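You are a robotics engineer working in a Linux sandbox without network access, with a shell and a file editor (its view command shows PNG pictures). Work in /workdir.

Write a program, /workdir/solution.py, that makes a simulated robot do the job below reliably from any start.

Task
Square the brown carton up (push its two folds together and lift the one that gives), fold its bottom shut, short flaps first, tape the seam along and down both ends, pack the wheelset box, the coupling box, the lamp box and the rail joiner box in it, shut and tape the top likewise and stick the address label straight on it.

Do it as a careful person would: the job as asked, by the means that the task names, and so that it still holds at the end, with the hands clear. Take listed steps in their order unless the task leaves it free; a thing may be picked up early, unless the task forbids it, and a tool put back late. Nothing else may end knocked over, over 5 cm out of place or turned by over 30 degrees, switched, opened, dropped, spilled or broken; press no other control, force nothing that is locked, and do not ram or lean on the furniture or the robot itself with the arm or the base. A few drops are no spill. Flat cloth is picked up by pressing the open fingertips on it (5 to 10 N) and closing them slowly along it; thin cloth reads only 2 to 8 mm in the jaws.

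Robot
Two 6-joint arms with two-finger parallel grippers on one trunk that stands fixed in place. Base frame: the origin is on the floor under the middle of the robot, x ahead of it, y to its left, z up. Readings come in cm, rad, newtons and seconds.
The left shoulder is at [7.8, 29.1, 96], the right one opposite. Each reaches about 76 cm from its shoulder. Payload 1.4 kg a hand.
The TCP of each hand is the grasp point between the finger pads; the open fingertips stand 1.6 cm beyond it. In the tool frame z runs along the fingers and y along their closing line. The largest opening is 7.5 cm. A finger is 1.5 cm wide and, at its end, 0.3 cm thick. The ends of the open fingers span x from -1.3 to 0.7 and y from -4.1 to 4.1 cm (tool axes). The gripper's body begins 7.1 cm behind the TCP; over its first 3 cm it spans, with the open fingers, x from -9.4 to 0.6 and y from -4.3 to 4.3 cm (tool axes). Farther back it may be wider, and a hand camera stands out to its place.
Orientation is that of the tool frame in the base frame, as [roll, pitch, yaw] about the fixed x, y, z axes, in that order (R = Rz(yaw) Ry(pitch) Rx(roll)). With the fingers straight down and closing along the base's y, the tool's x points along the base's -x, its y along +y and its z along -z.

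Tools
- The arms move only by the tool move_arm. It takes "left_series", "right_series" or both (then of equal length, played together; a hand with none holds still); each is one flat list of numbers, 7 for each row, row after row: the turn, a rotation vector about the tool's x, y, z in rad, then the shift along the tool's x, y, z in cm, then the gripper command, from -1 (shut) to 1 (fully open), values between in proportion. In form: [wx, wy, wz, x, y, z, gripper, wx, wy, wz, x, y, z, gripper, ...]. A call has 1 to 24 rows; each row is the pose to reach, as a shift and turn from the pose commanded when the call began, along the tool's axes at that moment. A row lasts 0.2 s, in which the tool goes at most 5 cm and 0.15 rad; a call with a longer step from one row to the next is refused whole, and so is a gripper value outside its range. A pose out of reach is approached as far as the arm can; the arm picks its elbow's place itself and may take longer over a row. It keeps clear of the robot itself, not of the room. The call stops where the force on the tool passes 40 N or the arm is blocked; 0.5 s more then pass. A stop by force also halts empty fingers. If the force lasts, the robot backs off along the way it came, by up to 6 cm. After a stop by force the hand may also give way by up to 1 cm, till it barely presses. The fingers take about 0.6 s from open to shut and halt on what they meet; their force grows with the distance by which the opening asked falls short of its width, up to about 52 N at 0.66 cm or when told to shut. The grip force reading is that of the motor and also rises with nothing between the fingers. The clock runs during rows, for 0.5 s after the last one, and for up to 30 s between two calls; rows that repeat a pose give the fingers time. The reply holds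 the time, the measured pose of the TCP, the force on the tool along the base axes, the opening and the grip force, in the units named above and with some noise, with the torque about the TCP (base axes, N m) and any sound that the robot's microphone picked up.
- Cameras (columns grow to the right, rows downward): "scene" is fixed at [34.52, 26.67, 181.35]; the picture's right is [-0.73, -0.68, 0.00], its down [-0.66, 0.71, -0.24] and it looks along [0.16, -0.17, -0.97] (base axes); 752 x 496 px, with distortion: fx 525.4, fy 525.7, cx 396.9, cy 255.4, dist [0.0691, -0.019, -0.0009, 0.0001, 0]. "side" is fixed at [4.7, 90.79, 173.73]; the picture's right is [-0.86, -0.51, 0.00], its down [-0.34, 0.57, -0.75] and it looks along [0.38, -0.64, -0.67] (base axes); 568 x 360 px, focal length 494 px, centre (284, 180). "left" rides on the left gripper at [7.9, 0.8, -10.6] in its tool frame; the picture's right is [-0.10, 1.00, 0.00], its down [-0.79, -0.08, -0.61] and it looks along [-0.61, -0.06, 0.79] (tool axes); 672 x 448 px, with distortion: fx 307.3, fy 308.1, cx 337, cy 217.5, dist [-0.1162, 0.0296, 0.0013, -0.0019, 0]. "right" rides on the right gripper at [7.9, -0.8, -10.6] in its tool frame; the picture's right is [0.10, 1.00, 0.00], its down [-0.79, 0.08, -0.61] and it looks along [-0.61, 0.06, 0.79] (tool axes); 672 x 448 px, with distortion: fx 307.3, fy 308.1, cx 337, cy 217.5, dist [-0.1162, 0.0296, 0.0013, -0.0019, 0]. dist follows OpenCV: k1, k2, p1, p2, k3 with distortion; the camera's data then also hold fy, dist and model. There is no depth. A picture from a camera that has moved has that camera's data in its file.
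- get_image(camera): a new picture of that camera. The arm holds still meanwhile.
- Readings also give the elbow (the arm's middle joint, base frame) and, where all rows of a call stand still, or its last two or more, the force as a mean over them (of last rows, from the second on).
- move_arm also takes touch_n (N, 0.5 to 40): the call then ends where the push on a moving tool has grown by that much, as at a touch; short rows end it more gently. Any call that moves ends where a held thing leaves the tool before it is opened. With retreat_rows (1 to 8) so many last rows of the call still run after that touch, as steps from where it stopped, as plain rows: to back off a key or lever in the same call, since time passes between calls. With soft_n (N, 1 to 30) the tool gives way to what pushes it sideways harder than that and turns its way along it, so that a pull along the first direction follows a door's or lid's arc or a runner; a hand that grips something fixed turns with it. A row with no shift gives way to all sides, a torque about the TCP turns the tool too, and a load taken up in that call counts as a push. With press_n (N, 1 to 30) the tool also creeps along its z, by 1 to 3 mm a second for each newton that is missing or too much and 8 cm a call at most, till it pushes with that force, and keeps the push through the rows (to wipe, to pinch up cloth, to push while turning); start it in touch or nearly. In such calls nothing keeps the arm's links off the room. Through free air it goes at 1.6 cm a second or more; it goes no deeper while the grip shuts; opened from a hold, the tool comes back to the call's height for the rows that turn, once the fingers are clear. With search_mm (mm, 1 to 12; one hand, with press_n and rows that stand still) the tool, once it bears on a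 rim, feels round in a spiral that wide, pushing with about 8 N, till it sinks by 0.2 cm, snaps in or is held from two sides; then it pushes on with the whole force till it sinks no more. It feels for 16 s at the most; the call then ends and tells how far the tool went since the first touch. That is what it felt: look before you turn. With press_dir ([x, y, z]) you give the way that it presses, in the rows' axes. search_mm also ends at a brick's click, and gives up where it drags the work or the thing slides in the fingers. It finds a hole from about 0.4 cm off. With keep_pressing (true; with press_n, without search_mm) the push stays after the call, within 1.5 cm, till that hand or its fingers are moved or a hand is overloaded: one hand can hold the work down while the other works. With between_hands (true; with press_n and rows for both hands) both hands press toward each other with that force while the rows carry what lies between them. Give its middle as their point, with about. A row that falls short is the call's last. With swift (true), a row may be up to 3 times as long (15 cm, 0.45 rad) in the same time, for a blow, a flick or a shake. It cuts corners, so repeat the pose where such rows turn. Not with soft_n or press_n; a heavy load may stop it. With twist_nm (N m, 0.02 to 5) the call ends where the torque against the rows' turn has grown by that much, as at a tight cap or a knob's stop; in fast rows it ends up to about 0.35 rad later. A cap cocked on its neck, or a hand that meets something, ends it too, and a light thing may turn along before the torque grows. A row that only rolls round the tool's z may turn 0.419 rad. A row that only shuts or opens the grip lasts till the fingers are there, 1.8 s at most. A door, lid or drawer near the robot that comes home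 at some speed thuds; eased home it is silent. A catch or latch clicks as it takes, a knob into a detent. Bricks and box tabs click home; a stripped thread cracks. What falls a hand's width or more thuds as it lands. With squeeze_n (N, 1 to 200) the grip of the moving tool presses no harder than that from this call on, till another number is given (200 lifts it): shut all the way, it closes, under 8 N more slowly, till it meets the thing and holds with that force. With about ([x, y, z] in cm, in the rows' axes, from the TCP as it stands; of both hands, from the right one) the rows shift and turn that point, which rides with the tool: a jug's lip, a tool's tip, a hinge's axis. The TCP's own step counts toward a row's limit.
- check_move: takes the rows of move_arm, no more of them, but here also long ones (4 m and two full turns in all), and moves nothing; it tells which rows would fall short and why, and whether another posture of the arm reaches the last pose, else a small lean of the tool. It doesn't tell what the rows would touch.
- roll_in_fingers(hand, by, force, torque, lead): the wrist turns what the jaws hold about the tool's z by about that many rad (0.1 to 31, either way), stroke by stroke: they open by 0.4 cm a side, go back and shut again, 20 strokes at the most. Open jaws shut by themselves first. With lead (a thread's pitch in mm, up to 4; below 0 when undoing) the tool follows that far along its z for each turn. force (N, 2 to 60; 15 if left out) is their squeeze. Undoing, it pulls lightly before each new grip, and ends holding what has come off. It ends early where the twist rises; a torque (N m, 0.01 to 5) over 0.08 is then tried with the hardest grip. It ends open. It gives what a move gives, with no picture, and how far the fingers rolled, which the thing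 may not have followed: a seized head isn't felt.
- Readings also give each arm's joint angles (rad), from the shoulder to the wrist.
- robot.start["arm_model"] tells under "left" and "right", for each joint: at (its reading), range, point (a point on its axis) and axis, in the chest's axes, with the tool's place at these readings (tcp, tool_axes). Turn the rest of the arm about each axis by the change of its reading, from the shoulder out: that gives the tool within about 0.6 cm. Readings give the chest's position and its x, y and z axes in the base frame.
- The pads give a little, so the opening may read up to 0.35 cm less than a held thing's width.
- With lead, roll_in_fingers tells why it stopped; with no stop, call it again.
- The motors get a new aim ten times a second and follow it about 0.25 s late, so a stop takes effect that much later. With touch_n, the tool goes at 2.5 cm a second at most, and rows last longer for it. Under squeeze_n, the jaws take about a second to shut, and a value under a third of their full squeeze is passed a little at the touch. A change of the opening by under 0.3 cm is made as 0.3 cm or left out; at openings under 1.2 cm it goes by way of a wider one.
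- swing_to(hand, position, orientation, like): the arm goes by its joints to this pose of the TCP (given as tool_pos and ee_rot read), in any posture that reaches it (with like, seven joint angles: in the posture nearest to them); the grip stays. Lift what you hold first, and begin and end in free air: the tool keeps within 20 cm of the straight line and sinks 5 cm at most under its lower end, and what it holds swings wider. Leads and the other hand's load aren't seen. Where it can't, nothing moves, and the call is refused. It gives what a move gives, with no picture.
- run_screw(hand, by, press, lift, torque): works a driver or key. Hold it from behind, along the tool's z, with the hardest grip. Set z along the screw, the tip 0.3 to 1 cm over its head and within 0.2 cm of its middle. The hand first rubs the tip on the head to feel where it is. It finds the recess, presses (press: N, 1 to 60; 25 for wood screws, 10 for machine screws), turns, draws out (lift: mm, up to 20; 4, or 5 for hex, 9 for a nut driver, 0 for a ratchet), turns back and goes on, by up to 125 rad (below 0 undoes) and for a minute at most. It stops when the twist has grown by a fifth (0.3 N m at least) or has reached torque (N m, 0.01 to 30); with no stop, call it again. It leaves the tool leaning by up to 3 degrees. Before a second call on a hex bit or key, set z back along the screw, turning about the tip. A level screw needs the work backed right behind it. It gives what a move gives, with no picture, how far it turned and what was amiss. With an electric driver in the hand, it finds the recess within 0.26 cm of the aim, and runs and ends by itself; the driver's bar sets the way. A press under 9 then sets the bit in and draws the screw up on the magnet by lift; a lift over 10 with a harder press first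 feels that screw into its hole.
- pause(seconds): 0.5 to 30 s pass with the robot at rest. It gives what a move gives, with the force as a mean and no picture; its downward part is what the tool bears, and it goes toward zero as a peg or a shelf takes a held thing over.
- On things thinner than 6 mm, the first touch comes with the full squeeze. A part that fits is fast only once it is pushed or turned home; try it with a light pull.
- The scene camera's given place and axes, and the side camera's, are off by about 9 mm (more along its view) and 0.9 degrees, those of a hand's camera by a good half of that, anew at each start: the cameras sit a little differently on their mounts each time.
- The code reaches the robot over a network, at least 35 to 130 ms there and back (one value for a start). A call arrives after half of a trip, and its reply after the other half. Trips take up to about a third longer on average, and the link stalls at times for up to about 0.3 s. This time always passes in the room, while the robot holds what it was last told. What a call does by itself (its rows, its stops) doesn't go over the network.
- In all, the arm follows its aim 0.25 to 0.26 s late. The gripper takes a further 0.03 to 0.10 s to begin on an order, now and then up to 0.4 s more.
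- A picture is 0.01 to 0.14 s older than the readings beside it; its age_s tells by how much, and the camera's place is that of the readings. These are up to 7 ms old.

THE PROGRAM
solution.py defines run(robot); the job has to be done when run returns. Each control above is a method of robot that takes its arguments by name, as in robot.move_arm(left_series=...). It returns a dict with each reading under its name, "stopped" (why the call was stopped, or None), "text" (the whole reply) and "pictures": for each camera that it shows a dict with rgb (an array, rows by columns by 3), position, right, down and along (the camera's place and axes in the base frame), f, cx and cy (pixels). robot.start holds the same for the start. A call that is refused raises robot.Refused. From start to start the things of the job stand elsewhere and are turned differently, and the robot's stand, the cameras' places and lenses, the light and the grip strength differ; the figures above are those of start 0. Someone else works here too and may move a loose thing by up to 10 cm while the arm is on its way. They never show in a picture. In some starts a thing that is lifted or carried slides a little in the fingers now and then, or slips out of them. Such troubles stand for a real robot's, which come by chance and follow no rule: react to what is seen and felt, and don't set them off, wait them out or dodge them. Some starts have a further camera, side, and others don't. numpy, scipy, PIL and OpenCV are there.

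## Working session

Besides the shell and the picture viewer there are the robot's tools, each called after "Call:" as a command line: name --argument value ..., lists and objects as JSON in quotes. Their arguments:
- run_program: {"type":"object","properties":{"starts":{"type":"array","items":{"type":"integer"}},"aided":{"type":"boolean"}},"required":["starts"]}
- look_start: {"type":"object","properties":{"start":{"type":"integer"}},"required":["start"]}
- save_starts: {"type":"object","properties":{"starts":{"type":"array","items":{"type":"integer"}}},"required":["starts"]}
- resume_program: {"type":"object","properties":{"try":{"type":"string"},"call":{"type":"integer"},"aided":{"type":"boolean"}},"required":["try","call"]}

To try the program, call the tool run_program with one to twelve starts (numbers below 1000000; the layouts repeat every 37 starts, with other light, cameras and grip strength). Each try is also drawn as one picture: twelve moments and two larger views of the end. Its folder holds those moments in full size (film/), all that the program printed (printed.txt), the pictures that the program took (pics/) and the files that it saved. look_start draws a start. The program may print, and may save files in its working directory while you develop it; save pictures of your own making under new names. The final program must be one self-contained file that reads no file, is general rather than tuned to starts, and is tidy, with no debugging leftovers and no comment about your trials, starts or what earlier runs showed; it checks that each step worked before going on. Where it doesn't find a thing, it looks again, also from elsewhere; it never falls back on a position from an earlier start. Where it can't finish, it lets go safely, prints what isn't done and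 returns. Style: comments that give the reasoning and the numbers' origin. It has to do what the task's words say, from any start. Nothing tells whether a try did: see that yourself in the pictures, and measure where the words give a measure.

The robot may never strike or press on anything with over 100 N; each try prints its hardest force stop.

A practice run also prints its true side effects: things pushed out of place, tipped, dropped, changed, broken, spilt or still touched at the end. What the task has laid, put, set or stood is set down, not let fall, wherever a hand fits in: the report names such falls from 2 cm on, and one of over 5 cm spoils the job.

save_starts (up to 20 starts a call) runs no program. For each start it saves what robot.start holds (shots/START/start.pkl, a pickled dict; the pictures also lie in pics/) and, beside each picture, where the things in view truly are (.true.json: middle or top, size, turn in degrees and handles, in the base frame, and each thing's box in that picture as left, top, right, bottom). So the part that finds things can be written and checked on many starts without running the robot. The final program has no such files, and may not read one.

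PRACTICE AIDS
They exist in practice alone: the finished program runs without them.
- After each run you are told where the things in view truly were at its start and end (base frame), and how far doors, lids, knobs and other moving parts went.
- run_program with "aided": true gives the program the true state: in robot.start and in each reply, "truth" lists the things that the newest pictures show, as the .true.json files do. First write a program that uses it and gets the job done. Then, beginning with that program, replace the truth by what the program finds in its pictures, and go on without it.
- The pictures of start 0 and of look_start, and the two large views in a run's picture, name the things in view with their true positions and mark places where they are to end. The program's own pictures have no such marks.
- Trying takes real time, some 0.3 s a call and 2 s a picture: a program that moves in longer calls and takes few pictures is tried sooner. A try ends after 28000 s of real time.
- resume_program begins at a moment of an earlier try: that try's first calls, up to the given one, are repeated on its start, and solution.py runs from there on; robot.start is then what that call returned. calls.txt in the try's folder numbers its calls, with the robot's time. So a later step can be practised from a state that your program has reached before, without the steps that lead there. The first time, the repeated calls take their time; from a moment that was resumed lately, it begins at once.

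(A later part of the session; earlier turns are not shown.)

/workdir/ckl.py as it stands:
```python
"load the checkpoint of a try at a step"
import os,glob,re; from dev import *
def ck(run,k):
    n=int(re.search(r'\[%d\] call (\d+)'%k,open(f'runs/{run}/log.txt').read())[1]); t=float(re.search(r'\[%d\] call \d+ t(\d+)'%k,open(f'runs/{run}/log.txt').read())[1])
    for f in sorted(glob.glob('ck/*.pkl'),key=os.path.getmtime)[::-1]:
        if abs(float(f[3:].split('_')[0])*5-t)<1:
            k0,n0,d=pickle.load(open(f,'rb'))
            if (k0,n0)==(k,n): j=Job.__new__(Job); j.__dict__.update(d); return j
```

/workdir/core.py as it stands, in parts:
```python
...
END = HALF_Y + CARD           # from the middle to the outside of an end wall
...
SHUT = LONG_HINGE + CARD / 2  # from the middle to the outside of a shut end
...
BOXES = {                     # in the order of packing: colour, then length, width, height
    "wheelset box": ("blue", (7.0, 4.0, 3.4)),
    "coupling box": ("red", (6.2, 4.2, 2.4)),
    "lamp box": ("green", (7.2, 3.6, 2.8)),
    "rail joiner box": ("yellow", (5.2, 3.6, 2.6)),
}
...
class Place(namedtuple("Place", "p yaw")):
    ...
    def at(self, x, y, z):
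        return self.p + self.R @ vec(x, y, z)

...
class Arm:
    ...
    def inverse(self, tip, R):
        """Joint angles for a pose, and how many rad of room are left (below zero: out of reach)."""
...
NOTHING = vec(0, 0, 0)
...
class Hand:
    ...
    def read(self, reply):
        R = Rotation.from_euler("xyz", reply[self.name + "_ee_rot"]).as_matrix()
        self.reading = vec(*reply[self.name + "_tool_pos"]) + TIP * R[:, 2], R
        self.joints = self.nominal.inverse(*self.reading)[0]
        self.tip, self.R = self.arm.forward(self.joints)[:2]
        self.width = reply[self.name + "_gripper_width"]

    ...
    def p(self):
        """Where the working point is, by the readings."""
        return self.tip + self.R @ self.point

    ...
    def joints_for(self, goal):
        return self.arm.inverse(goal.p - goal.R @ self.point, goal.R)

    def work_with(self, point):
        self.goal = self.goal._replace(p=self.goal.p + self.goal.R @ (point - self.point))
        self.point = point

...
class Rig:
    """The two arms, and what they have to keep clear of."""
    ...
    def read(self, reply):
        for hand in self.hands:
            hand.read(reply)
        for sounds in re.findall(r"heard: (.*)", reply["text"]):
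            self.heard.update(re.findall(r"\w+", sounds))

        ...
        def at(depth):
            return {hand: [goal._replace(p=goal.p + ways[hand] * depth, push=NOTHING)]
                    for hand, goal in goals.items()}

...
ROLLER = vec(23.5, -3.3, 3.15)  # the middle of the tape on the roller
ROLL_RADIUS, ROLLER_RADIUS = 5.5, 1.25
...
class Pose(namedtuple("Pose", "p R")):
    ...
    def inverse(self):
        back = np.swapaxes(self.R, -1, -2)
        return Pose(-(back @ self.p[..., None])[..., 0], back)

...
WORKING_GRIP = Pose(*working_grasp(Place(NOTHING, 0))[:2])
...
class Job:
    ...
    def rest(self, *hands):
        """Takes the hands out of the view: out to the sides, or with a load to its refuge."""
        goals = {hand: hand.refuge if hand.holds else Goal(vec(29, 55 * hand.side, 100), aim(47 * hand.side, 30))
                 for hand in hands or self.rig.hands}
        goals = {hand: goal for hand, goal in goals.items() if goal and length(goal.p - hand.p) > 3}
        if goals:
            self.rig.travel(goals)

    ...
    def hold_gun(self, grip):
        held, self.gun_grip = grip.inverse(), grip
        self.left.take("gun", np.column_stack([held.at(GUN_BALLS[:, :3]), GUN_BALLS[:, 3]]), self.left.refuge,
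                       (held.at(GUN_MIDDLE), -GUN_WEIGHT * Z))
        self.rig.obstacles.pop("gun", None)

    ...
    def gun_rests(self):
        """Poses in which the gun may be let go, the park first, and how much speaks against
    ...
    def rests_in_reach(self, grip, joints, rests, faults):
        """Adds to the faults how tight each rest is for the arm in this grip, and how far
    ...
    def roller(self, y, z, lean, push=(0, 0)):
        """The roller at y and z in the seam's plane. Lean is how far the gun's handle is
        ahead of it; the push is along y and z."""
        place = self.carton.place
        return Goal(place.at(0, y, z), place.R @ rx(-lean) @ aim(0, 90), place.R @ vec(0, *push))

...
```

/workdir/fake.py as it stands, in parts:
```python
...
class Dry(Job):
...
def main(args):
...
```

```bash
cd /workdir && cat > t_side.py <<'EOF'
"dry run in which the fingers find every box on its other long face while the pictures take it for flat"
import fake; from fake import *
def grip(s,hand,gap,**k):
    g0(s,hand,gap,**k); what=fake.job.what
    if gap==0: hand.width=BOXES[what][1][2]-.1 if what in BOXES else 2.2 if what=='gun' else .27
Rig.grip=grip
def search(s,name):
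    s.rest()
    if name in BOXES: s.sizes[name]=BOXES[name][1]
Dry.search=search
g=Job.grasp_box
def grasp(s,hand,name,goal): g(s,hand,name,goal); print('  ',hand.name,name,s.sizes[name],'tip above ground %.1f'%(goal.p[2]-s.places[name].p[2]))
Dry.grasp_box=grasp
main(['4'])
EOF
timeout 400 python3 t_side.py; diff src_102/f_job.py src/f_job.py; cmp core.py solution.py
```

```text
   right wheelset box (7.0, 3.4, 4.0) tip above ground 2.7
   right wheelset box (7.0, 3.4, 4.0) tip above ground 2.1
   left wheelset box (7.0, 3.4, 4.0) tip above ground 3.0
   left wheelset box (7.0, 3.4, 4.0) tip above ground 2.4
   right coupling box (6.2, 2.4, 4.2) tip above ground 2.9
   right coupling box (6.2, 2.4, 4.2) tip above ground 1.1
   left coupling box (6.2, 2.4, 4.2) tip above ground 3.2
   left coupling box (6.2, 2.4, 4.2) tip above ground 1.4
   right lamp box (7.2, 2.8, 3.6) tip above ground 2.3
   right lamp box (7.2, 2.8, 3.6) tip above ground 1.5
   left lamp box (7.2, 2.8, 3.6) tip above ground 2.6
   left lamp box (7.2, 2.8, 3.6) tip above ground 1.8
   right rail joiner box (5.2, 2.6, 3.6) tip above ground 2.3
   right rail joiner box (5.2, 2.6, 3.6) tip above ground 1.3
   left rail joiner box (5.2, 2.6, 3.6) tip above ground 2.6
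   left rail joiner box (5.2, 2.6, 3.6) tip above ground 1.6
4 calls 403 rows 4129 36s carry:l ease 0.4(1:gun#-50)
64a65
>         self.gun_finds = []    # how it has been found lying since it was lost
362a364
>         self.gun_finds = []
431c433
<         for roll, pitch, x, y, yaw in product((0, 25, 45, 55, -25, -45, 85, 100, -85), (0, 15, 35), (11, 16, 21),
---
>         for roll, pitch, x, y, yaw in product((0, 25, 45, 55, -25, -45, 85, 100, -85), (0, 15, 35), (6, 11, 16, 21),
439c441,442
<         free = ((corners[..., 0].min(1) > self.front + 2)
---
>         # Only a gun that is laid flat may stand out over the bench's edge.
>         free = (((corners[..., 0].min(1) > self.front + 2) | (R[:, 2, 2] > cos(1)))
440a444,445
>         for found in self.gun_finds:   # to lay it back there would lead nowhere
>             free &= length(corners - found.at(GUN_CORNERS)).max(1) > 4
494a500
>             self.gun_finds.append(gun)
1193c1199,1201
<         if abs(hand.width - self.sizes[name][1]) > 0.6:
---
>         long, wide, high = self.sizes[name]
>         if abs(hand.width - wide) > 0.6:
>             on_other_face = abs(hand.width - high) < 0.6   # the fingers tell that better than a picture
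1194a1203,1205
>             if on_other_face:
>                 self.sizes[name] = long, high, wide
>                 return self.grasp_box(hand, name, goal._replace(p=goal.p + (wide - high) * Z))
```

```bash
cd /workdir && cat > t_park.py <<'EOF'
"is the park still the best rest after an ordinary taping?"
from ckl import *
out=[]
for r in sorted(glob.glob('runs/09[678]_start*')+glob.glob('runs/104*')):
    t=open(r+'/log.txt').read()
    for k in (7,15):
        if '[%d] call'%k not in t: continue
        j=ck(r[5:],k)
        if j is None: continue
        j.gun_finds=[]; h=j.left; j.hold_gun(WORKING_GRIP); h.work_with(WORKING_GRIP.inverse().at(ROLLER))
        q=h.joints_for(j.roller(END+ROLLER_RADIUS+8,SHUT+ROLLER_RADIUS+4,20))[0]; h.work_with(NOTHING)
        f=j.rests_in_reach(WORKING_GRIP,q,*j.gun_rests()); out.append(round(f[1:].min()-f[0]))
print(sorted(out))
EOF
timeout 500 python3 t_park.py; rm -rf src_105; cp -r src src_105
```

```text
[14, 15, 15, 15, 15, 15, 15, 16, 16, 16, 16, 16, 16, 16, 16, 17, 17, 17, 17, 17, 17, 17, 17, 17, 17, 17, 17, 17, 17, 17, 17, 17, 17, 17, 17, 18, 18, 18, 18, 18, 18, 18, 18, 18, 18, 18, 18, 18, 18, 19, 19, 19, 19, 19, 19, 20, 20, 20, 22]
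```

Call:
run_program --starts '[1010,1011,1012,1013,1014,1015,1016,1017,1018,1019,1020,1021]'

```text
start 1010: the program ran to its end; ended at 1382 s after 643 calls; force stops 0; side effects: none; picture: runs/105_start1010/film.png
truly, at the start (base frame, cm): brown carton middle [48.0, 15.5, 80.2], turned -90.0 degrees; wheelset box middle [45.0, -17.7, 83.1], turned 0.0 degrees; brown carton inside top [44.0, 15.5, 87.6], turned -90.0 degrees; coupling box middle [44.9, -27.1, 82.6], turned 2.0 degrees; lamp box middle [55.3, -17.7, 82.8], turned -2.0 degrees; rail joiner box middle [55.0, -27.1, 82.7], turned -2.0 degrees; address label middle [67.0, -22.5, 88.9], turned -90.0 degrees; brown carton front bottom flap middle [39.7, 15.5, 80.2], turned to 0.0 degrees (shut 90.0, open 0.0); brown carton left bottom flap middle [40.1, 18.8, 80.8], turned to 0.0 degrees (shut 90.0, open 0.0); brown carton back bottom flap middle [39.7, 1.0, 81.1], turned to 0.0 degrees (shut 90.0, open 0.0); brown carton right bottom flap middle [40.1, -2.3, 80.4], turned to -0.0 degrees (shut 90.0, open 0.0); brown carton left wall middle [48.0, 18.8, 80.8], turned to 2.0 degrees (shut 90.0, open 0.0); brown carton back wall middle [48.0, 1.0, 81.1], turned to 178.0 degrees (shut 90.0, open 0.0); brown carton right wall middle [48.0, -2.3, 80.4], turned to 2.0 degrees (shut 90.0, open 0.0); brown carton left top flap middle [55.9, 18.8, 80.8], turned to 0.0 degrees (shut 90.0, open 0.0); brown carton front top flap middle [56.3, 15.5, 80.2], turned to 0.0 degrees (shut 90.0, open 0.0)
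truly, at the end (base frame, cm): brown carton middle [52.6, 11.3, 84.7], turned -113.0 degrees; wheelset box middle [50.6, 16.9, 82.4], turned 68.0 degrees; brown carton inside top [45.7, 14.2, 80.8], turned -113.0 degrees; lamp box middle [45.5, 19.2, 82.1], turned 68.0 degrees; rail joiner box middle [41.7, 9.7, 82.0], turned 68.0 degrees; address label middle [43.0, 15.4, 89.5], turned -24.0 degrees; red tape gun middle [50.9, 37.9, 82.9], turned 1.0 degrees; brown carton left wall middle [49.8, 24.0, 84.7], turned to 89.8 degrees (shut 90.0, open 0.0); brown carton left top flap middle [48.4, 20.6, 88.9], turned to 89.9 degrees (shut 90.0, open 0.0); brown carton back wall middle [38.9, 17.0, 84.7], turned to 90.2 degrees (shut 90.0, open 0.0); brown carton back top flap middle [42.3, 15.6, 89.3], turned to 90.1 degrees (shut 90.0, open 0.0); brown carton left bottom flap middle [48.4, 20.6, 80.5], turned to 89.7 degrees (shut 90.0, open 0.0); ballast bowl middle [-2.0, 82.0, 83.4], turned -90.0 degrees
truly, parts that move: brown carton front bottom flap turns from 90 (shut) to 0 (open) degrees: 0 at the start, -1.9 to 90.3 on the way, 90 at the end; brown carton left bottom flap turns from 90 (shut) to 0 (open) degrees: 0 at the start, -0.6 to 136.2 on the way, 89.7 at the end; brown carton back bottom flap turns from 90 (shut) to 0 (open) degrees: 0 at the start, -0.3 to 90.3 on the way, 90 at the end; brown carton right bottom flap turns from 90 (shut) to 0 (open) degrees: -0 at the start, -0 to 136.1 on the way, 89.7 at the end; brown carton left wall turns from 90 (shut) to 0 (open) degrees: 2 at the start, 2 to 135 on the way, 89.8 at the end; brown carton back wall turns from 90 (shut) to 0 (open) degrees: 178 at the start, 45 to 178 on the way, 90.2 at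 the end; brown carton right wall turns from 90 (shut) to 0 (open) degrees: 2 at the start, 2 to 92.5 on the way, 89.8 at the end; brown carton left top flap turns from 90 (shut) to 0 (open) degrees: 0 at the start, 0 to 129.8 on the way, 89.9 at the end
Once more, since a move was stopped: stopped in row 4 (right hand): the held thing left the tool;.
Once more, since a short flap stands up again.
The carton is packed, taped and labelled.

start 1011: the program ran to its end; ended at 1318 s after 607 calls; force stops 0; side effects: none; picture: runs/105_start1011/film.png
truly, at the start (base frame, cm): brown carton middle [49.0, 14.6, 80.2], turned -84.0 degrees; wheelset box middle [50.0, -17.7, 83.1], turned 0.0 degrees; brown carton inside top [45.1, 14.2, 87.6], turned -84.0 degrees; coupling box middle [49.9, -27.1, 82.6], turned 2.0 degrees; lamp box middle [60.3, -17.7, 82.8], turned -2.0 degrees; rail joiner box middle [60.0, -27.1, 82.7], turned -2.0 degrees; address label middle [72.0, -22.5, 88.9], turned -90.0 degrees; brown carton left bottom flap middle [40.9, 17.0, 80.8], turned to 0.0 degrees (shut 90.0, open 0.0); brown carton front bottom flap middle [40.8, 13.7, 80.2], turned to 0.0 degrees (shut 90.0, open 0.0); brown carton left wall middle [48.7, 17.8, 80.8], turned to 2.0 degrees (shut 90.0, open 0.0); red tape gun middle [55.5, 38.4, 82.9], turned 2.0 degrees; brown carton left top flap middle [56.5, 18.7, 80.8], turned to 0.0 degrees (shut 90.0, open 0.0); brown carton front top flap middle [57.2, 15.5, 80.2], turned to 0.0 degrees (shut 90.0, open 0.0); brown carton back bottom flap middle [42.3, -0.7, 81.1], turned to 0.0 degrees (shut 90.0, open 0.0); brown carton back wall middle [50.6, 0.2, 81.1], turned to 178.0 degrees (shut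 90.0, open 0.0); brown carton right bottom flap middle [43.1, -3.9, 80.4], turned to -0.0 degrees (shut 90.0, open 0.0)
truly, at the end (base frame, cm): brown carton middle [55.2, 11.4, 84.7], turned -112.0 degrees; brown carton inside top [48.3, 14.2, 80.8], turned -112.0 degrees; coupling box middle [49.0, 8.1, 81.9], turned 68.0 degrees; lamp box middle [48.2, 19.6, 82.1], turned 67.0 degrees; rail joiner box middle [44.1, 10.2, 82.0], turned 68.0 degrees; address label middle [45.8, 15.1, 89.5], turned -21.0 degrees; red tape gun middle [55.2, 38.9, 82.9], turned 2.0 degrees; ballast bowl middle [3.0, 82.0, 83.4], turned -90.0 degrees; brown carton left wall middle [52.2, 24.1, 84.7], turned to 89.8 degrees (shut 90.0, open 0.0); brown carton left top flap middle [50.8, 20.7, 88.9], turned to 89.9 degrees (shut 90.0, open 0.0); brown carton back wall middle [41.3, 16.9, 84.7], turned to 90.2 degrees (shut 90.0, open 0.0); brown carton back top flap middle [44.8, 15.6, 89.3], turned to 90.2 degrees (shut 90.0, open 0.0)
truly, parts that move: brown carton left bottom flap turns from 90 (shut) to 0 (open) degrees: 0 at the start, -0.6 to 137.2 on the way, 89.7 at the end; brown carton front bottom flap turns from 90 (shut) to 0 (open) degrees: 0 at the start, -3 to 90.4 on the way, 90 at the end; brown carton left wall turns from 90 (shut) to 0 (open) degrees: 2 at the start, 2 to 135 on the way, 89.8 at the end; brown carton left top flap turns from 90 (shut) to 0 (open) degrees: 0 at the start, 0 to 129.8 on the way, 89.9 at the end; brown carton front top flap turns from 90 (shut) to 0 (open) degrees: 0 at the start, 0 to 90.3 on the way, 90.2 at the end; brown carton back bottom flap turns from 90 (shut) to 0 (open) degrees: 0 at the start, -0.3 to 90.3 on the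 way, 90 at the end; brown carton back wall turns from 90 (shut) to 0 (open) degrees: 178 at the start, 45 to 178 on the way, 90.2 at the end; brown carton right bottom flap turns from 90 (shut) to 0 (open) degrees: -0 at the start, -0.1 to 135.6 on the way, 89.7 at the end
The carton is packed, taped and labelled.

start 1012: the program ran to its end; ended at 1302 s after 607 calls; force stops 0; side effects: none; picture: runs/105_start1012/film.png
truly, at the start (base frame, cm): wheelset box middle [45.0, -12.7, 83.1], turned 0.0 degrees; brown carton inside top [42.4, 23.6, 87.6], turned -94.0 degrees; coupling box middle [44.9, -22.1, 82.6], turned 2.0 degrees; lamp box middle [55.3, -12.7, 82.8], turned -2.0 degrees; rail joiner box middle [55.0, -22.1, 82.7], turned -2.0 degrees; address label middle [67.0, -17.5, 88.9], turned -90.0 degrees; spares board middle [56.0, -17.5, 80.7], turned -90.0 degrees; brown carton back bottom flap middle [37.1, 9.4, 81.1], turned to 0.0 degrees (shut 90.0, open 0.0); brown carton front bottom flap middle [38.1, 23.9, 80.2], turned to 0.0 degrees (shut 90.0, open 0.0); brown carton right bottom flap middle [37.2, 6.1, 80.4], turned to -0.0 degrees (shut 90.0, open 0.0); brown carton left bottom flap middle [38.8, 27.1, 80.8], turned to 0.0 degrees (shut 90.0, open 0.0); brown carton back wall middle [45.3, 8.8, 81.1], turned to 178.0 degrees (shut 90.0, open 0.0); brown carton right wall middle [45.1, 5.5, 80.4], turned to 2.0 degrees (shut 90.0, open 0.0); brown carton left wall middle [46.6, 26.5, 80.8], turned to 2.0 degrees (shut 90.0, open 0.0); label feeder middle [69.6, -17.5, 85.1], turned -90.0 degrees; brown carton back top flap middle [53.5, 8.2, 81.1], turned to 0.0 degrees (shut 90.0, open 0.0)
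truly, at the end (base frame, cm): brown carton middle [53.5, 11.0, 84.7], turned -111.0 degrees; wheelset box middle [51.4, 16.2, 82.4], turned 69.0 degrees; brown carton inside top [46.6, 13.7, 80.8], turned -111.0 degrees; coupling box middle [47.5, 7.2, 81.9], turned 69.0 degrees; lamp box middle [46.2, 18.3, 82.1], turned 69.0 degrees; rail joiner box middle [42.6, 9.0, 82.0], turned 69.0 degrees; address label middle [44.7, 14.1, 89.5], turned -22.0 degrees; red tape gun middle [51.9, 46.8, 82.9], turned -8.0 degrees; brown carton left wall middle [50.5, 23.7, 84.7], turned to 89.8 degrees (shut 90.0, open 0.0); brown carton left top flap middle [49.1, 20.2, 88.9], turned to 89.9 degrees (shut 90.0, open 0.0); brown carton back wall middle [39.7, 16.4, 84.7], turned to 90.2 degrees (shut 90.0, open 0.0); brown carton back top flap middle [43.1, 15.1, 89.3], turned to 90.2 degrees (shut 90.0, open 0.0); brown carton left bottom flap middle [49.1, 20.2, 80.5], turned to 89.7 degrees (shut 90.0, open 0.0)
truly, parts that move: brown carton back bottom flap turns from 90 (shut) to 0 (open) degrees: 0 at the start, -0.6 to 90.3 on the way, 90 at the end; brown carton front bottom flap turns from 90 (shut) to 0 (open) degrees: 0 at the start, -1.9 to 90.3 on the way, 90 at the end; brown carton right bottom flap turns from 90 (shut) to 0 (open) degrees: -0 at the start, -1 to 135.8 on the way, 89.7 at the end; brown carton left bottom flap turns from 90 (shut) to 0 (open) degrees: 0 at the start, -0.6 to 136.1 on the way, 89.7 at the end; brown carton back wall turns from 90 (shut) to 0 (open) degrees: 178 at the start, 45 to 178 on the way, 90.2 at the end; brown carton right wall turns from 90 (shut) to 0 (open) degrees: 2 at the start, 2 to 135 on the way, 89.8 at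 the end; brown carton left wall turns from 90 (shut) to 0 (open) degrees: 2 at the start, 2 to 135 on the way, 89.8 at the end; brown carton back top flap turns from 90 (shut) to 0 (open) degrees: 0 at the start, -0.1 to 90.3 on the way, 90.2 at the end
The carton is packed, taped and labelled.

start 1013: the program ran to its end; ended at 1370 s after 616 calls; force stops 0; side effects: none; picture: runs/105_start1013/film.png
truly, at the start (base frame, cm): wheelset box middle [46.5, -7.6, 83.1], turned 1.0 degrees; brown carton inside top [42.6, 24.0, 87.6], turned -83.0 degrees; coupling box middle [46.6, -17.0, 82.6], turned 3.0 degrees; lamp box middle [56.8, -7.5, 82.8], turned -1.0 degrees; rail joiner box middle [56.7, -16.9, 82.7], turned -1.0 degrees; address label middle [68.6, -12.2, 88.9], turned -89.0 degrees; brown carton back bottom flap middle [40.0, 9.1, 81.1], turned to 0.0 degrees (shut 90.0, open 0.0); brown carton front bottom flap middle [38.4, 23.5, 80.2], turned to 0.0 degrees (shut 90.0, open 0.0); spares board middle [57.6, -12.3, 80.7], turned -89.0 degrees; brown carton left bottom flap middle [38.4, 26.8, 80.8], turned to 0.0 degrees (shut 90.0, open 0.0); brown carton right bottom flap middle [40.8, 5.9, 80.4], turned to -0.0 degrees (shut 90.0, open 0.0); brown carton back wall middle [48.2, 10.0, 81.1], turned to 178.0 degrees (shut 90.0, open 0.0); brown carton left wall middle [46.2, 27.7, 80.8], turned to 2.0 degrees (shut 90.0, open 0.0); brown carton right wall middle [48.6, 6.8, 80.4], turned to 2.0 degrees (shut 90.0, open 0.0); brown carton back top flap middle [56.4, 11.0, 81.1], turned to 0.0 degrees (shut 90.0, open 0.0); brown carton front top flap middle [54.8, 25.4, 80.2], turned to 0.0 degrees (shut 90.0,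 open 0.0)
truly, at the end (base frame, cm): brown carton middle [53.7, 11.5, 84.7], turned -113.0 degrees; wheelset box middle [51.6, 17.1, 82.4], turned 68.0 degrees; brown carton inside top [46.8, 14.4, 80.8], turned -113.0 degrees; coupling box middle [48.0, 8.9, 81.9], turned -112.0 degrees; lamp box middle [46.7, 19.4, 82.1], turned 68.0 degrees; rail joiner box middle [43.1, 10.8, 82.0], turned -112.0 degrees; address label middle [44.4, 15.6, 89.5], turned -23.0 degrees; red tape gun middle [52.1, 49.0, 82.9], turned -7.0 degrees; brown carton left wall middle [50.9, 24.3, 84.7], turned to 89.9 degrees (shut 90.0, open 0.0); brown carton left top flap middle [49.5, 20.9, 88.9], turned to 90.0 degrees (shut 90.0, open 0.0); brown carton back wall middle [39.9, 17.3, 84.7], turned to 90.1 degrees (shut 90.0, open 0.0); brown carton back top flap middle [43.3, 15.9, 89.3], turned to 90.3 degrees (shut 90.0, open 0.0); brown carton left bottom flap middle [49.5, 20.9, 80.5], turned to 89.7 degrees (shut 90.0, open 0.0)
truly, parts that move: brown carton back bottom flap turns from 90 (shut) to 0 (open) degrees: 0 at the start, -0.4 to 90.3 on the way, 90 at the end; brown carton front bottom flap turns from 90 (shut) to 0 (open) degrees: 0 at the start, -0.5 to 90.3 on the way, 90 at the end; brown carton left bottom flap turns from 90 (shut) to 0 (open) degrees: 0 at the start, -0.4 to 136.5 on the way, 89.7 at the end; brown carton right bottom flap turns from 90 (shut) to 0 (open) degrees: -0 at the start, -0.1 to 135.8 on the way, 89.7 at the end; brown carton back wall turns from 90 (shut) to 0 (open) degrees: 178 at the start, 45 to 178 on the way, 90.1 at the end; brown carton left wall turns from 90 (shut) to 0 (open) degrees: 2 at the start, 2 to 135 on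 the way, 89.9 at the end; brown carton right wall turns from 90 (shut) to 0 (open) degrees: 2 at the start, 2 to 135 on the way, 89.9 at the end; brown carton back top flap turns from 90 (shut) to 0 (open) degrees: 0 at the start, 0 to 90.3 on the way, 90.3 at the end
The carton is packed, taped and labelled.

start 1014: the program ran to its end; ended at 1324 s after 631 calls; force stops 0; side effects: none; picture: runs/105_start1014/film.png
truly, at the start (base frame, cm): brown carton middle [49.4, 18.4, 80.2], turned -82.0 degrees; wheelset box middle [45.0, -12.7, 83.1], turned 0.0 degrees; brown carton inside top [45.5, 17.8, 87.6], turned -82.0 degrees; coupling box middle [44.9, -22.1, 82.6], turned 2.0 degrees; lamp box middle [55.3, -12.7, 82.8], turned -2.0 degrees; rail joiner box middle [55.0, -22.1, 82.7], turned -2.0 degrees; address label middle [67.0, -17.5, 88.9], turned -90.0 degrees; brown carton front bottom flap middle [41.2, 17.2, 80.2], turned to 0.0 degrees (shut 90.0, open 0.0); brown carton left bottom flap middle [41.1, 20.4, 80.8], turned to 0.0 degrees (shut 90.0, open 0.0); brown carton back bottom flap middle [43.3, 2.8, 81.1], turned to 0.0 degrees (shut 90.0, open 0.0); brown carton right bottom flap middle [44.2, -0.3, 80.4], turned to -0.0 degrees (shut 90.0, open 0.0); brown carton left wall middle [48.9, 21.6, 80.8], turned to 2.0 degrees (shut 90.0, open 0.0); brown carton back wall middle [51.5, 4.0, 81.1], turned to 178.0 degrees (shut 90.0, open 0.0); brown carton right wall middle [52.0, 0.8, 80.4], turned to 2.0 degrees (shut 90.0, open 0.0); brown carton left top flap middle [56.7, 22.7, 80.8], turned to 0.0 degrees (shut 90.0, open 0.0); brown carton front top flap middle [57.6, 19.6, 80.2], turned to 0.0 degrees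 (shut 90.0, open 0.0)
truly, at the end (base frame, cm): brown carton middle [52.5, 10.7, 84.7], turned -112.0 degrees; wheelset box middle [50.5, 16.5, 82.4], turned 68.0 degrees; brown carton inside top [45.6, 13.5, 80.8], turned -112.0 degrees; coupling box middle [46.4, 7.3, 81.9], turned 68.0 degrees; lamp box middle [45.3, 18.5, 82.1], turned 68.0 degrees; rail joiner box middle [41.6, 9.5, 82.0], turned 69.0 degrees; address label middle [43.6, 14.3, 89.5], turned -23.0 degrees; red tape gun middle [51.2, 45.1, 82.9], turned 6.0 degrees; brown carton left wall middle [49.7, 23.4, 84.7], turned to 89.9 degrees (shut 90.0, open 0.0); brown carton left top flap middle [48.3, 20.0, 88.9], turned to 89.9 degrees (shut 90.0, open 0.0); brown carton back wall middle [38.7, 16.4, 84.7], turned to 90.1 degrees (shut 90.0, open 0.0); brown carton back top flap middle [42.2, 15.0, 89.3], turned to 90.2 degrees (shut 90.0, open 0.0); brown carton left bottom flap middle [48.3, 20.0, 80.5], turned to 89.7 degrees (shut 90.0, open 0.0)
truly, parts that move: brown carton front bottom flap turns from 90 (shut) to 0 (open) degrees: 0 at the start, -1.8 to 90.3 on the way, 90 at the end; brown carton left bottom flap turns from 90 (shut) to 0 (open) degrees: 0 at the start, -1.2 to 137.4 on the way, 89.7 at the end; brown carton back bottom flap turns from 90 (shut) to 0 (open) degrees: 0 at the start, -0.2 to 90.3 on the way, 90 at the end; brown carton right bottom flap turns from 90 (shut) to 0 (open) degrees: -0 at the start, -0 to 135.4 on the way, 89.7 at the end; brown carton left wall turns from 90 (shut) to 0 (open) degrees: 2 at the start, 2 to 135 on the way, 89.9 at the end; brown carton back wall turns from 90 (shut) to 0 (open) degrees: 178 at the start, 45 to 178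 on the way, 90.1 at the end; brown carton right wall turns from 90 (shut) to 0 (open) degrees: 2 at the start, 2 to 92.5 on the way, 89.9 at the end; brown carton left top flap turns from 90 (shut) to 0 (open) degrees: 0 at the start, 0 to 129.8 on the way, 89.9 at the end
Once more, since a move was stopped: stopped in row 4 (left hand): the held thing left the tool; .
Once more, since the gun has slid in the fingers.
The carton is packed, taped and labelled.

start 1015: the program ran to its end; ended at 1340 s after 616 calls; force stops 0; side effects: none; picture: runs/105_start1015/film.png
truly, at the start (base frame, cm): brown carton middle [48.7, 25.3, 80.2], turned -89.0 degrees; wheelset box middle [45.0, -7.7, 83.1], turned 0.0 degrees; brown carton inside top [44.7, 25.3, 87.6], turned -89.0 degrees; coupling box middle [44.9, -17.1, 82.6], turned 2.0 degrees; lamp box middle [55.3, -7.7, 82.8], turned -2.0 degrees; rail joiner box middle [55.0, -17.1, 82.7], turned -2.0 degrees; address label middle [67.0, -12.5, 88.9], turned -90.0 degrees; spares board middle [56.0, -12.5, 80.7], turned -90.0 degrees; brown carton back bottom flap middle [40.6, 10.7, 81.1], turned to 0.0 degrees (shut 90.0, open 0.0); brown carton front bottom flap middle [40.4, 25.2, 80.2], turned to 0.0 degrees (shut 90.0, open 0.0); brown carton left bottom flap middle [40.8, 28.5, 80.8], turned to 0.0 degrees (shut 90.0, open 0.0); brown carton back wall middle [48.8, 10.8, 81.1], turned to 178.0 degrees (shut 90.0, open 0.0); brown carton right wall middle [48.9, 7.5, 80.4], turned to 2.0 degrees (shut 90.0, open 0.0); brown carton left wall middle [48.7, 28.6, 80.8], turned to 2.0 degrees (shut 90.0, open 0.0); label feeder middle [69.6, -12.5, 85.1], turned -90.0 degrees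; brown carton back top flap middle [57.1, 10.9, 81.1], turned to 0.0 degrees (shut 90.0, open 0.0)
truly, at the end (base frame, cm): brown carton middle [55.3, 13.1, 84.7], turned -113.0 degrees; wheelset box middle [53.4, 18.8, 82.4], turned 66.0 degrees; brown carton inside top [48.5, 16.1, 80.8], turned -113.0 degrees; coupling box middle [49.6, 9.8, 81.9], turned 67.0 degrees; lamp box middle [48.6, 20.9, 82.1], turned 66.0 degrees; rail joiner box middle [44.7, 11.9, 82.0], turned 67.0 degrees; address label middle [46.0, 16.8, 89.5], turned -24.0 degrees; red tape gun middle [51.4, 47.6, 82.9], turned 10.0 degrees; brown carton left wall middle [52.7, 25.9, 84.7], turned to 89.8 degrees (shut 90.0, open 0.0); brown carton back wall middle [41.6, 19.0, 84.7], turned to 90.2 degrees (shut 90.0, open 0.0); brown carton left top flap middle [51.2, 22.5, 88.9], turned to 89.9 degrees (shut 90.0, open 0.0); brown carton back top flap middle [45.0, 17.6, 89.3], turned to 90.2 degrees (shut 90.0, open 0.0); brown carton left bottom flap middle [51.2, 22.5, 80.5], turned to 89.7 degrees (shut 90.0, open 0.0)
truly, parts that move: brown carton back bottom flap turns from 90 (shut) to 0 (open) degrees: 0 at the start, -0.8 to 90.3 on the way, 90 at the end; brown carton front bottom flap turns from 90 (shut) to 0 (open) degrees: 0 at the start, -1.4 to 90.3 on the way, 90 at the end; brown carton left bottom flap turns from 90 (shut) to 0 (open) degrees: 0 at the start, -1.3 to 136.6 on the way, 89.7 at the end; brown carton back wall turns from 90 (shut) to 0 (open) degrees: 178 at the start, 45 to 178 on the way, 90.2 at the end; brown carton right wall turns from 90 (shut) to 0 (open) degrees: 2 at the start, 2 to 135 on the way, 89.8 at the end; brown carton left wall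 turns from 90 (shut) to 0 (open) degrees: 2 at the start, 2 to 135 on the way, 89.8 at the end; brown carton back top flap turns from 90 (shut) to 0 (open) degrees: 0 at the start, -1.5 to 90.3 on the way, 90.2 at the end; brown carton right top flap turns from 90 (shut) to 0 (open) degrees: -0 at the start, -0.8 to 136.4 on the way, 89.9 at the end
The carton is packed, taped and labelled.

start 1016: the program ran to its end; ended at 1319 s after 629 calls; force stops 0; side effects: none; picture: runs/105_start1016/film.png
truly, at the start (base frame, cm): brown carton middle [47.0, 18.9, 80.2], turned -78.0 degrees; wheelset box middle [45.0, -12.7, 83.1], turned 0.0 degrees; brown carton inside top [43.1, 18.1, 87.6], turned -78.0 degrees; coupling box middle [44.9, -22.1, 82.6], turned 2.0 degrees; lamp box middle [55.3, -12.7, 82.8], turned -2.0 degrees; rail joiner box middle [55.0, -22.1, 82.7], turned -2.0 degrees; address label middle [67.0, -17.5, 88.9], turned -90.0 degrees; spares board middle [56.0, -17.5, 80.7], turned -90.0 degrees; brown carton left bottom flap middle [38.6, 20.5, 80.8], turned to 0.0 degrees (shut 90.0, open 0.0); brown carton front bottom flap middle [38.9, 17.2, 80.2], turned to 0.0 degrees (shut 90.0, open 0.0); brown carton left wall middle [46.3, 22.1, 80.8], turned to 2.0 degrees (shut 90.0, open 0.0); brown carton back bottom flap middle [41.9, 3.0, 81.1], turned to 0.0 degrees (shut 90.0, open 0.0); brown carton back wall middle [50.0, 4.7, 81.1], turned to 178.0 degrees (shut 90.0, open 0.0); label feeder middle [69.6, -17.5, 85.1], turned -90.0 degrees; brown carton left top flap middle [54.0, 23.7, 80.8], turned to 0.0 degrees (shut 90.0, open 0.0); brown carton right wall middle [50.7, 1.5, 80.4], turned to 2.0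 degrees (shut 90.0, open 0.0)
truly, at the end (base frame, cm): brown carton middle [53.9, 11.3, 84.7], turned -112.0 degrees; wheelset box middle [51.9, 16.8, 82.4], turned 70.0 degrees; brown carton inside top [47.0, 14.0, 80.8], turned -112.0 degrees; coupling box middle [48.1, 7.7, 81.9], turned 70.0 degrees; lamp box middle [46.7, 19.0, 82.1], turned 69.0 degrees; rail joiner box middle [43.2, 9.8, 82.0], turned 69.0 degrees; address label middle [44.4, 15.0, 89.5], turned -23.0 degrees; red tape gun middle [50.6, 41.0, 82.9], turned -5.0 degrees; brown carton left wall middle [51.0, 24.0, 84.7], turned to 89.8 degrees (shut 90.0, open 0.0); brown carton left top flap middle [49.6, 20.5, 88.9], turned to 89.9 degrees (shut 90.0, open 0.0); brown carton back wall middle [40.1, 16.8, 84.7], turned to 90.2 degrees (shut 90.0, open 0.0); brown carton back top flap middle [43.5, 15.4, 89.3], turned to 90.2 degrees (shut 90.0, open 0.0)
truly, parts that move: brown carton left bottom flap turns from 90 (shut) to 0 (open) degrees: 0 at the start, 0 to 136.7 on the way, 89.7 at the end; brown carton front bottom flap turns from 90 (shut) to 0 (open) degrees: 0 at the start, -2.5 to 90.3 on the way, 90 at the end; brown carton left wall turns from 90 (shut) to 0 (open) degrees: 2 at the start, 2 to 135 on the way, 89.8 at the end; brown carton back bottom flap turns from 90 (shut) to 0 (open) degrees: 0 at the start, -0.4 to 90.3 on the way, 90 at the end; brown carton back wall turns from 90 (shut) to 0 (open) degrees: 178 at the start, 45 to 178 on the way, 90.2 at the end; brown carton left top flap turns from 90 (shut) to 0 (open) degrees: 0 at the start, 0 to 129.8 on the way, 89.9 at the end; brown carton right wall turns from 90 (shut) to 0 (open) degrees: 2 at the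 start, 2 to 92.5 on the way, 89.8 at the end; brown carton right top flap turns from 90 (shut) to 0 (open) degrees: -0 at the start, -0.7 to 135 on the way, 89.9 at the end
The carton is packed, taped and labelled.

start 1017: the program ran to its end; ended at 1352 s after 628 calls; force stops 0; side effects: none; picture: runs/105_start1017/film.png
truly, at the start (base frame, cm): wheelset box middle [45.0, -7.7, 83.1], turned 0.0 degrees; brown carton inside top [43.0, 30.4, 87.6], turned -92.0 degrees; coupling box middle [44.9, -17.1, 82.6], turned 2.0 degrees; lamp box middle [55.3, -7.7, 82.8], turned -2.0 degrees; rail joiner box middle [55.0, -17.1, 82.7], turned -2.0 degrees; address label middle [67.0, -12.5, 88.9], turned -90.0 degrees; brown carton back bottom flap middle [38.2, 16.1, 81.1], turned to 0.0 degrees (shut 90.0, open 0.0); spares board middle [56.0, -12.5, 80.7], turned -90.0 degrees; brown carton front bottom flap middle [38.7, 30.6, 80.2], turned to 0.0 degrees (shut 90.0, open 0.0); brown carton back wall middle [46.5, 15.8, 81.1], turned to 178.0 degrees (shut 90.0, open 0.0); brown carton left bottom flap middle [39.2, 33.8, 80.8], turned to 0.0 degrees (shut 90.0, open 0.0); brown carton right wall middle [46.3, 12.5, 80.4], turned to 2.0 degrees (shut 90.0, open 0.0); brown carton left wall middle [47.1, 33.6, 80.8], turned to 2.0 degrees (shut 90.0, open 0.0); brown carton back top flap middle [54.7, 15.5, 81.1], turned to 0.0 degrees (shut 90.0, open 0.0); label feeder middle [69.6, -12.5, 85.1], turned -90.0 degrees; brown carton right top flap middle [54.2, 12.3, 80.4], turned to -0.0 degrees (shut 90.0, open 0.0)
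truly, at the end (base frame, cm): brown carton middle [52.5, 11.3, 84.7], turned -112.0 degrees; wheelset box middle [50.2, 17.0, 82.4], turned 70.0 degrees; brown carton inside top [45.6, 14.1, 80.8], turned -112.0 degrees; coupling box middle [46.9, 8.0, 81.9], turned 68.0 degrees; lamp box middle [45.3, 19.1, 82.1], turned 68.0 degrees; rail joiner box middle [41.5, 9.7, 82.0], turned 69.0 degrees; address label middle [43.3, 15.1, 89.5], turned -23.0 degrees; red tape gun middle [51.9, 50.8, 82.9], turned 8.0 degrees; brown carton left wall middle [49.6, 24.0, 84.7], turned to 89.8 degrees (shut 90.0, open 0.0); brown carton left top flap middle [48.2, 20.6, 88.9], turned to 89.8 degrees (shut 90.0, open 0.0); brown carton back wall middle [38.7, 16.9, 84.7], turned to 90.2 degrees (shut 90.0, open 0.0); brown carton back top flap middle [42.1, 15.5, 89.3], turned to 90.1 degrees (shut 90.0, open 0.0); brown carton left bottom flap middle [48.2, 20.6, 80.5], turned to 89.7 degrees (shut 90.0, open 0.0)
truly, parts that move: brown carton back bottom flap turns from 90 (shut) to 0 (open) degrees: 0 at the start, -0.5 to 90.3 on the way, 90 at the end; brown carton front bottom flap turns from 90 (shut) to 0 (open) degrees: 0 at the start, -0.2 to 90.3 on the way, 90 at the end; brown carton back wall turns from 90 (shut) to 0 (open) degrees: 178 at the start, 45 to 178 on the way, 90.2 at the end; brown carton left bottom flap turns from 90 (shut) to 0 (open) degrees: 0 at the start, -1.2 to 136.1 on the way, 89.7 at the end; brown carton right wall turns from 90 (shut) to 0 (open) degrees: 2 at the start, 2 to 135 on the way, 89.8 at the end; brown carton left wall turns from 90 (shut) to 0 (open) degrees: 2 at the start, 2 to 135 on the way, 89.8 at the end; brown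 carton back top flap turns from 90 (shut) to 0 (open) degrees: 0 at the start, 0 to 90.3 on the way, 90.1 at the end; brown carton right top flap turns from 90 (shut) to 0 (open) degrees: -0 at the start, -2.5 to 136 on the way, 89.8 at the end
The carton is packed, taped and labelled.

start 1018: the program ran to its end; ended at 1412 s after 665 calls; force stops 0; side effects: none; picture: runs/105_start1018/film.png
truly, at the start (base frame, cm): brown carton middle [51.4, 27.1, 80.2], turned -85.0 degrees; wheelset box middle [54.4, -10.2, 83.1], turned -17.0 degrees; brown carton inside top [47.5, 26.7, 87.6], turned -85.0 degrees; coupling box middle [51.6, -19.1, 82.6], turned -15.0 degrees; lamp box middle [64.3, -13.2, 82.8], turned -19.0 degrees; rail joiner box middle [61.2, -22.1, 82.7], turned -19.0 degrees; address label middle [74.1, -21.2, 88.9], turned -107.0 degrees; brown carton back bottom flap middle [44.6, 11.9, 81.1], turned to 0.0 degrees (shut 90.0, open 0.0); spares board middle [63.5, -18.0, 80.7], turned -107.0 degrees; brown carton right bottom flap middle [45.3, 8.7, 80.4], turned to -0.0 degrees (shut 90.0, open 0.0); brown carton front bottom flap middle [43.2, 26.3, 80.2], turned to 0.0 degrees (shut 90.0, open 0.0); brown carton left bottom flap middle [43.3, 29.6, 80.8], turned to 0.0 degrees (shut 90.0, open 0.0); brown carton back wall middle [52.8, 12.7, 81.1], turned to 178.0 degrees (shut 90.0, open 0.0); brown carton right wall middle [53.1, 9.4, 80.4], turned to 2.0 degrees (shut 90.0, open 0.0); brown carton left wall middle [51.1, 30.4, 80.8], turned to 2.0 degrees (shut 90.0, open 0.0); label feeder middle [76.5, -22.0, 85.1], turned -107.0 degrees
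truly, at the end (base frame, cm): brown carton middle [54.9, 15.7, 84.7], turned -110.0 degrees; wheelset box middle [52.9, 21.0, 82.4], turned 73.0 degrees; brown carton inside top [48.0, 18.2, 80.8], turned -110.0 degrees; coupling box middle [49.4, 12.1, 81.9], turned -108.0 degrees; lamp box middle [47.7, 23.1, 82.1], turned 70.0 degrees; rail joiner box middle [44.5, 14.0, 82.0], turned -110.0 degrees; address label middle [45.5, 19.4, 89.5], turned -20.0 degrees; red tape gun middle [58.2, 50.1, 82.9], turned 4.0 degrees; brown carton left wall middle [51.6, 28.3, 84.7], turned to 89.8 degrees (shut 90.0, open 0.0); brown carton left top flap middle [50.4, 24.8, 88.9], turned to 89.9 degrees (shut 90.0, open 0.0); brown carton back wall middle [41.0, 20.8, 84.7], turned to 90.2 degrees (shut 90.0, open 0.0); brown carton back top flap middle [44.4, 19.5, 89.3], turned to 90.2 degrees (shut 90.0, open 0.0); brown carton left bottom flap middle [50.4, 24.8, 80.5], turned to 89.7 degrees (shut 90.0, open 0.0); brown carton back bottom flap middle [44.4, 19.5, 80.2], turned to 90.0 degrees (shut 90.0, open 0.0)
truly, parts that move: brown carton back bottom flap turns from 90 (shut) to 0 (open) degrees: 0 at the start, -0.1 to 90.3 on the way, 90 at the end; brown carton right bottom flap turns from 90 (shut) to 0 (open) degrees: -0 at the start, -2.3 to 136.4 on the way, 89.7 at the end; brown carton front bottom flap turns from 90 (shut) to 0 (open) degrees: 0 at the start, -2.1 to 90.3 on the way, 90 at the end; brown carton left bottom flap turns from 90 (shut) to 0 (open) degrees: 0 at the start, 0 to 136.8 on the way, 89.7 at the end; brown carton back wall turns from 90 (shut) to 0 (open) degrees: 178 at the start, 45 to 178 on the way, 90.2 at the end; brown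 carton right wall turns from 90 (shut) to 0 (open) degrees: 2 at the start, 2 to 135 on the way, 89.8 at the end; brown carton left wall turns from 90 (shut) to 0 (open) degrees: 2 at the start, 2 to 135 on the way, 89.8 at the end; brown carton front top flap turns from 90 (shut) to 0 (open) degrees: 0 at the start, -0.2 to 90.3 on the way, 90.2 at the end
The carton is packed, taped and labelled.

start 1019: the program ran to its end; ended at 1381 s after 630 calls; force stops 0; side effects: none; picture: runs/105_start1019/film.png
truly, at the start (base frame, cm): brown carton middle [45.2, 13.0, 80.2], turned -92.0 degrees; wheelset box middle [46.0, -22.9, 83.1], turned -3.0 degrees; brown carton inside top [41.2, 13.1, 87.6], turned -92.0 degrees; coupling box middle [45.4, -32.3, 82.6], turned -1.0 degrees; lamp box middle [56.3, -23.4, 82.8], turned -5.0 degrees; rail joiner box middle [55.5, -32.8, 82.7], turned -5.0 degrees; address label middle [67.7, -28.8, 88.9], turned -93.0 degrees; brown carton front bottom flap middle [36.9, 13.3, 80.2], turned to 0.0 degrees (shut 90.0, open 0.0); brown carton left bottom flap middle [37.4, 16.5, 80.8], turned to 0.0 degrees (shut 90.0, open 0.0); brown carton back bottom flap middle [36.4, -1.2, 81.1], turned to 0.0 degrees (shut 90.0, open 0.0); brown carton right bottom flap middle [36.7, -4.5, 80.4], turned to -0.0 degrees (shut 90.0, open 0.0); brown carton right wall middle [44.5, -4.8, 80.4], turned to 2.0 degrees (shut 90.0, open 0.0); brown carton left wall middle [45.3, 16.2, 80.8], turned to 2.0 degrees (shut 90.0, open 0.0); brown carton back wall middle [44.6, -1.5, 81.1], turned to 178.0 degrees (shut 90.0, open 0.0); spares board middle [56.7, -28.3, 80.7], turned -93.0 degrees; brown carton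 right top flap middle [52.4, -5.1, 80.4], turned to -0.0 degrees (shut 90.0, open 0.0)
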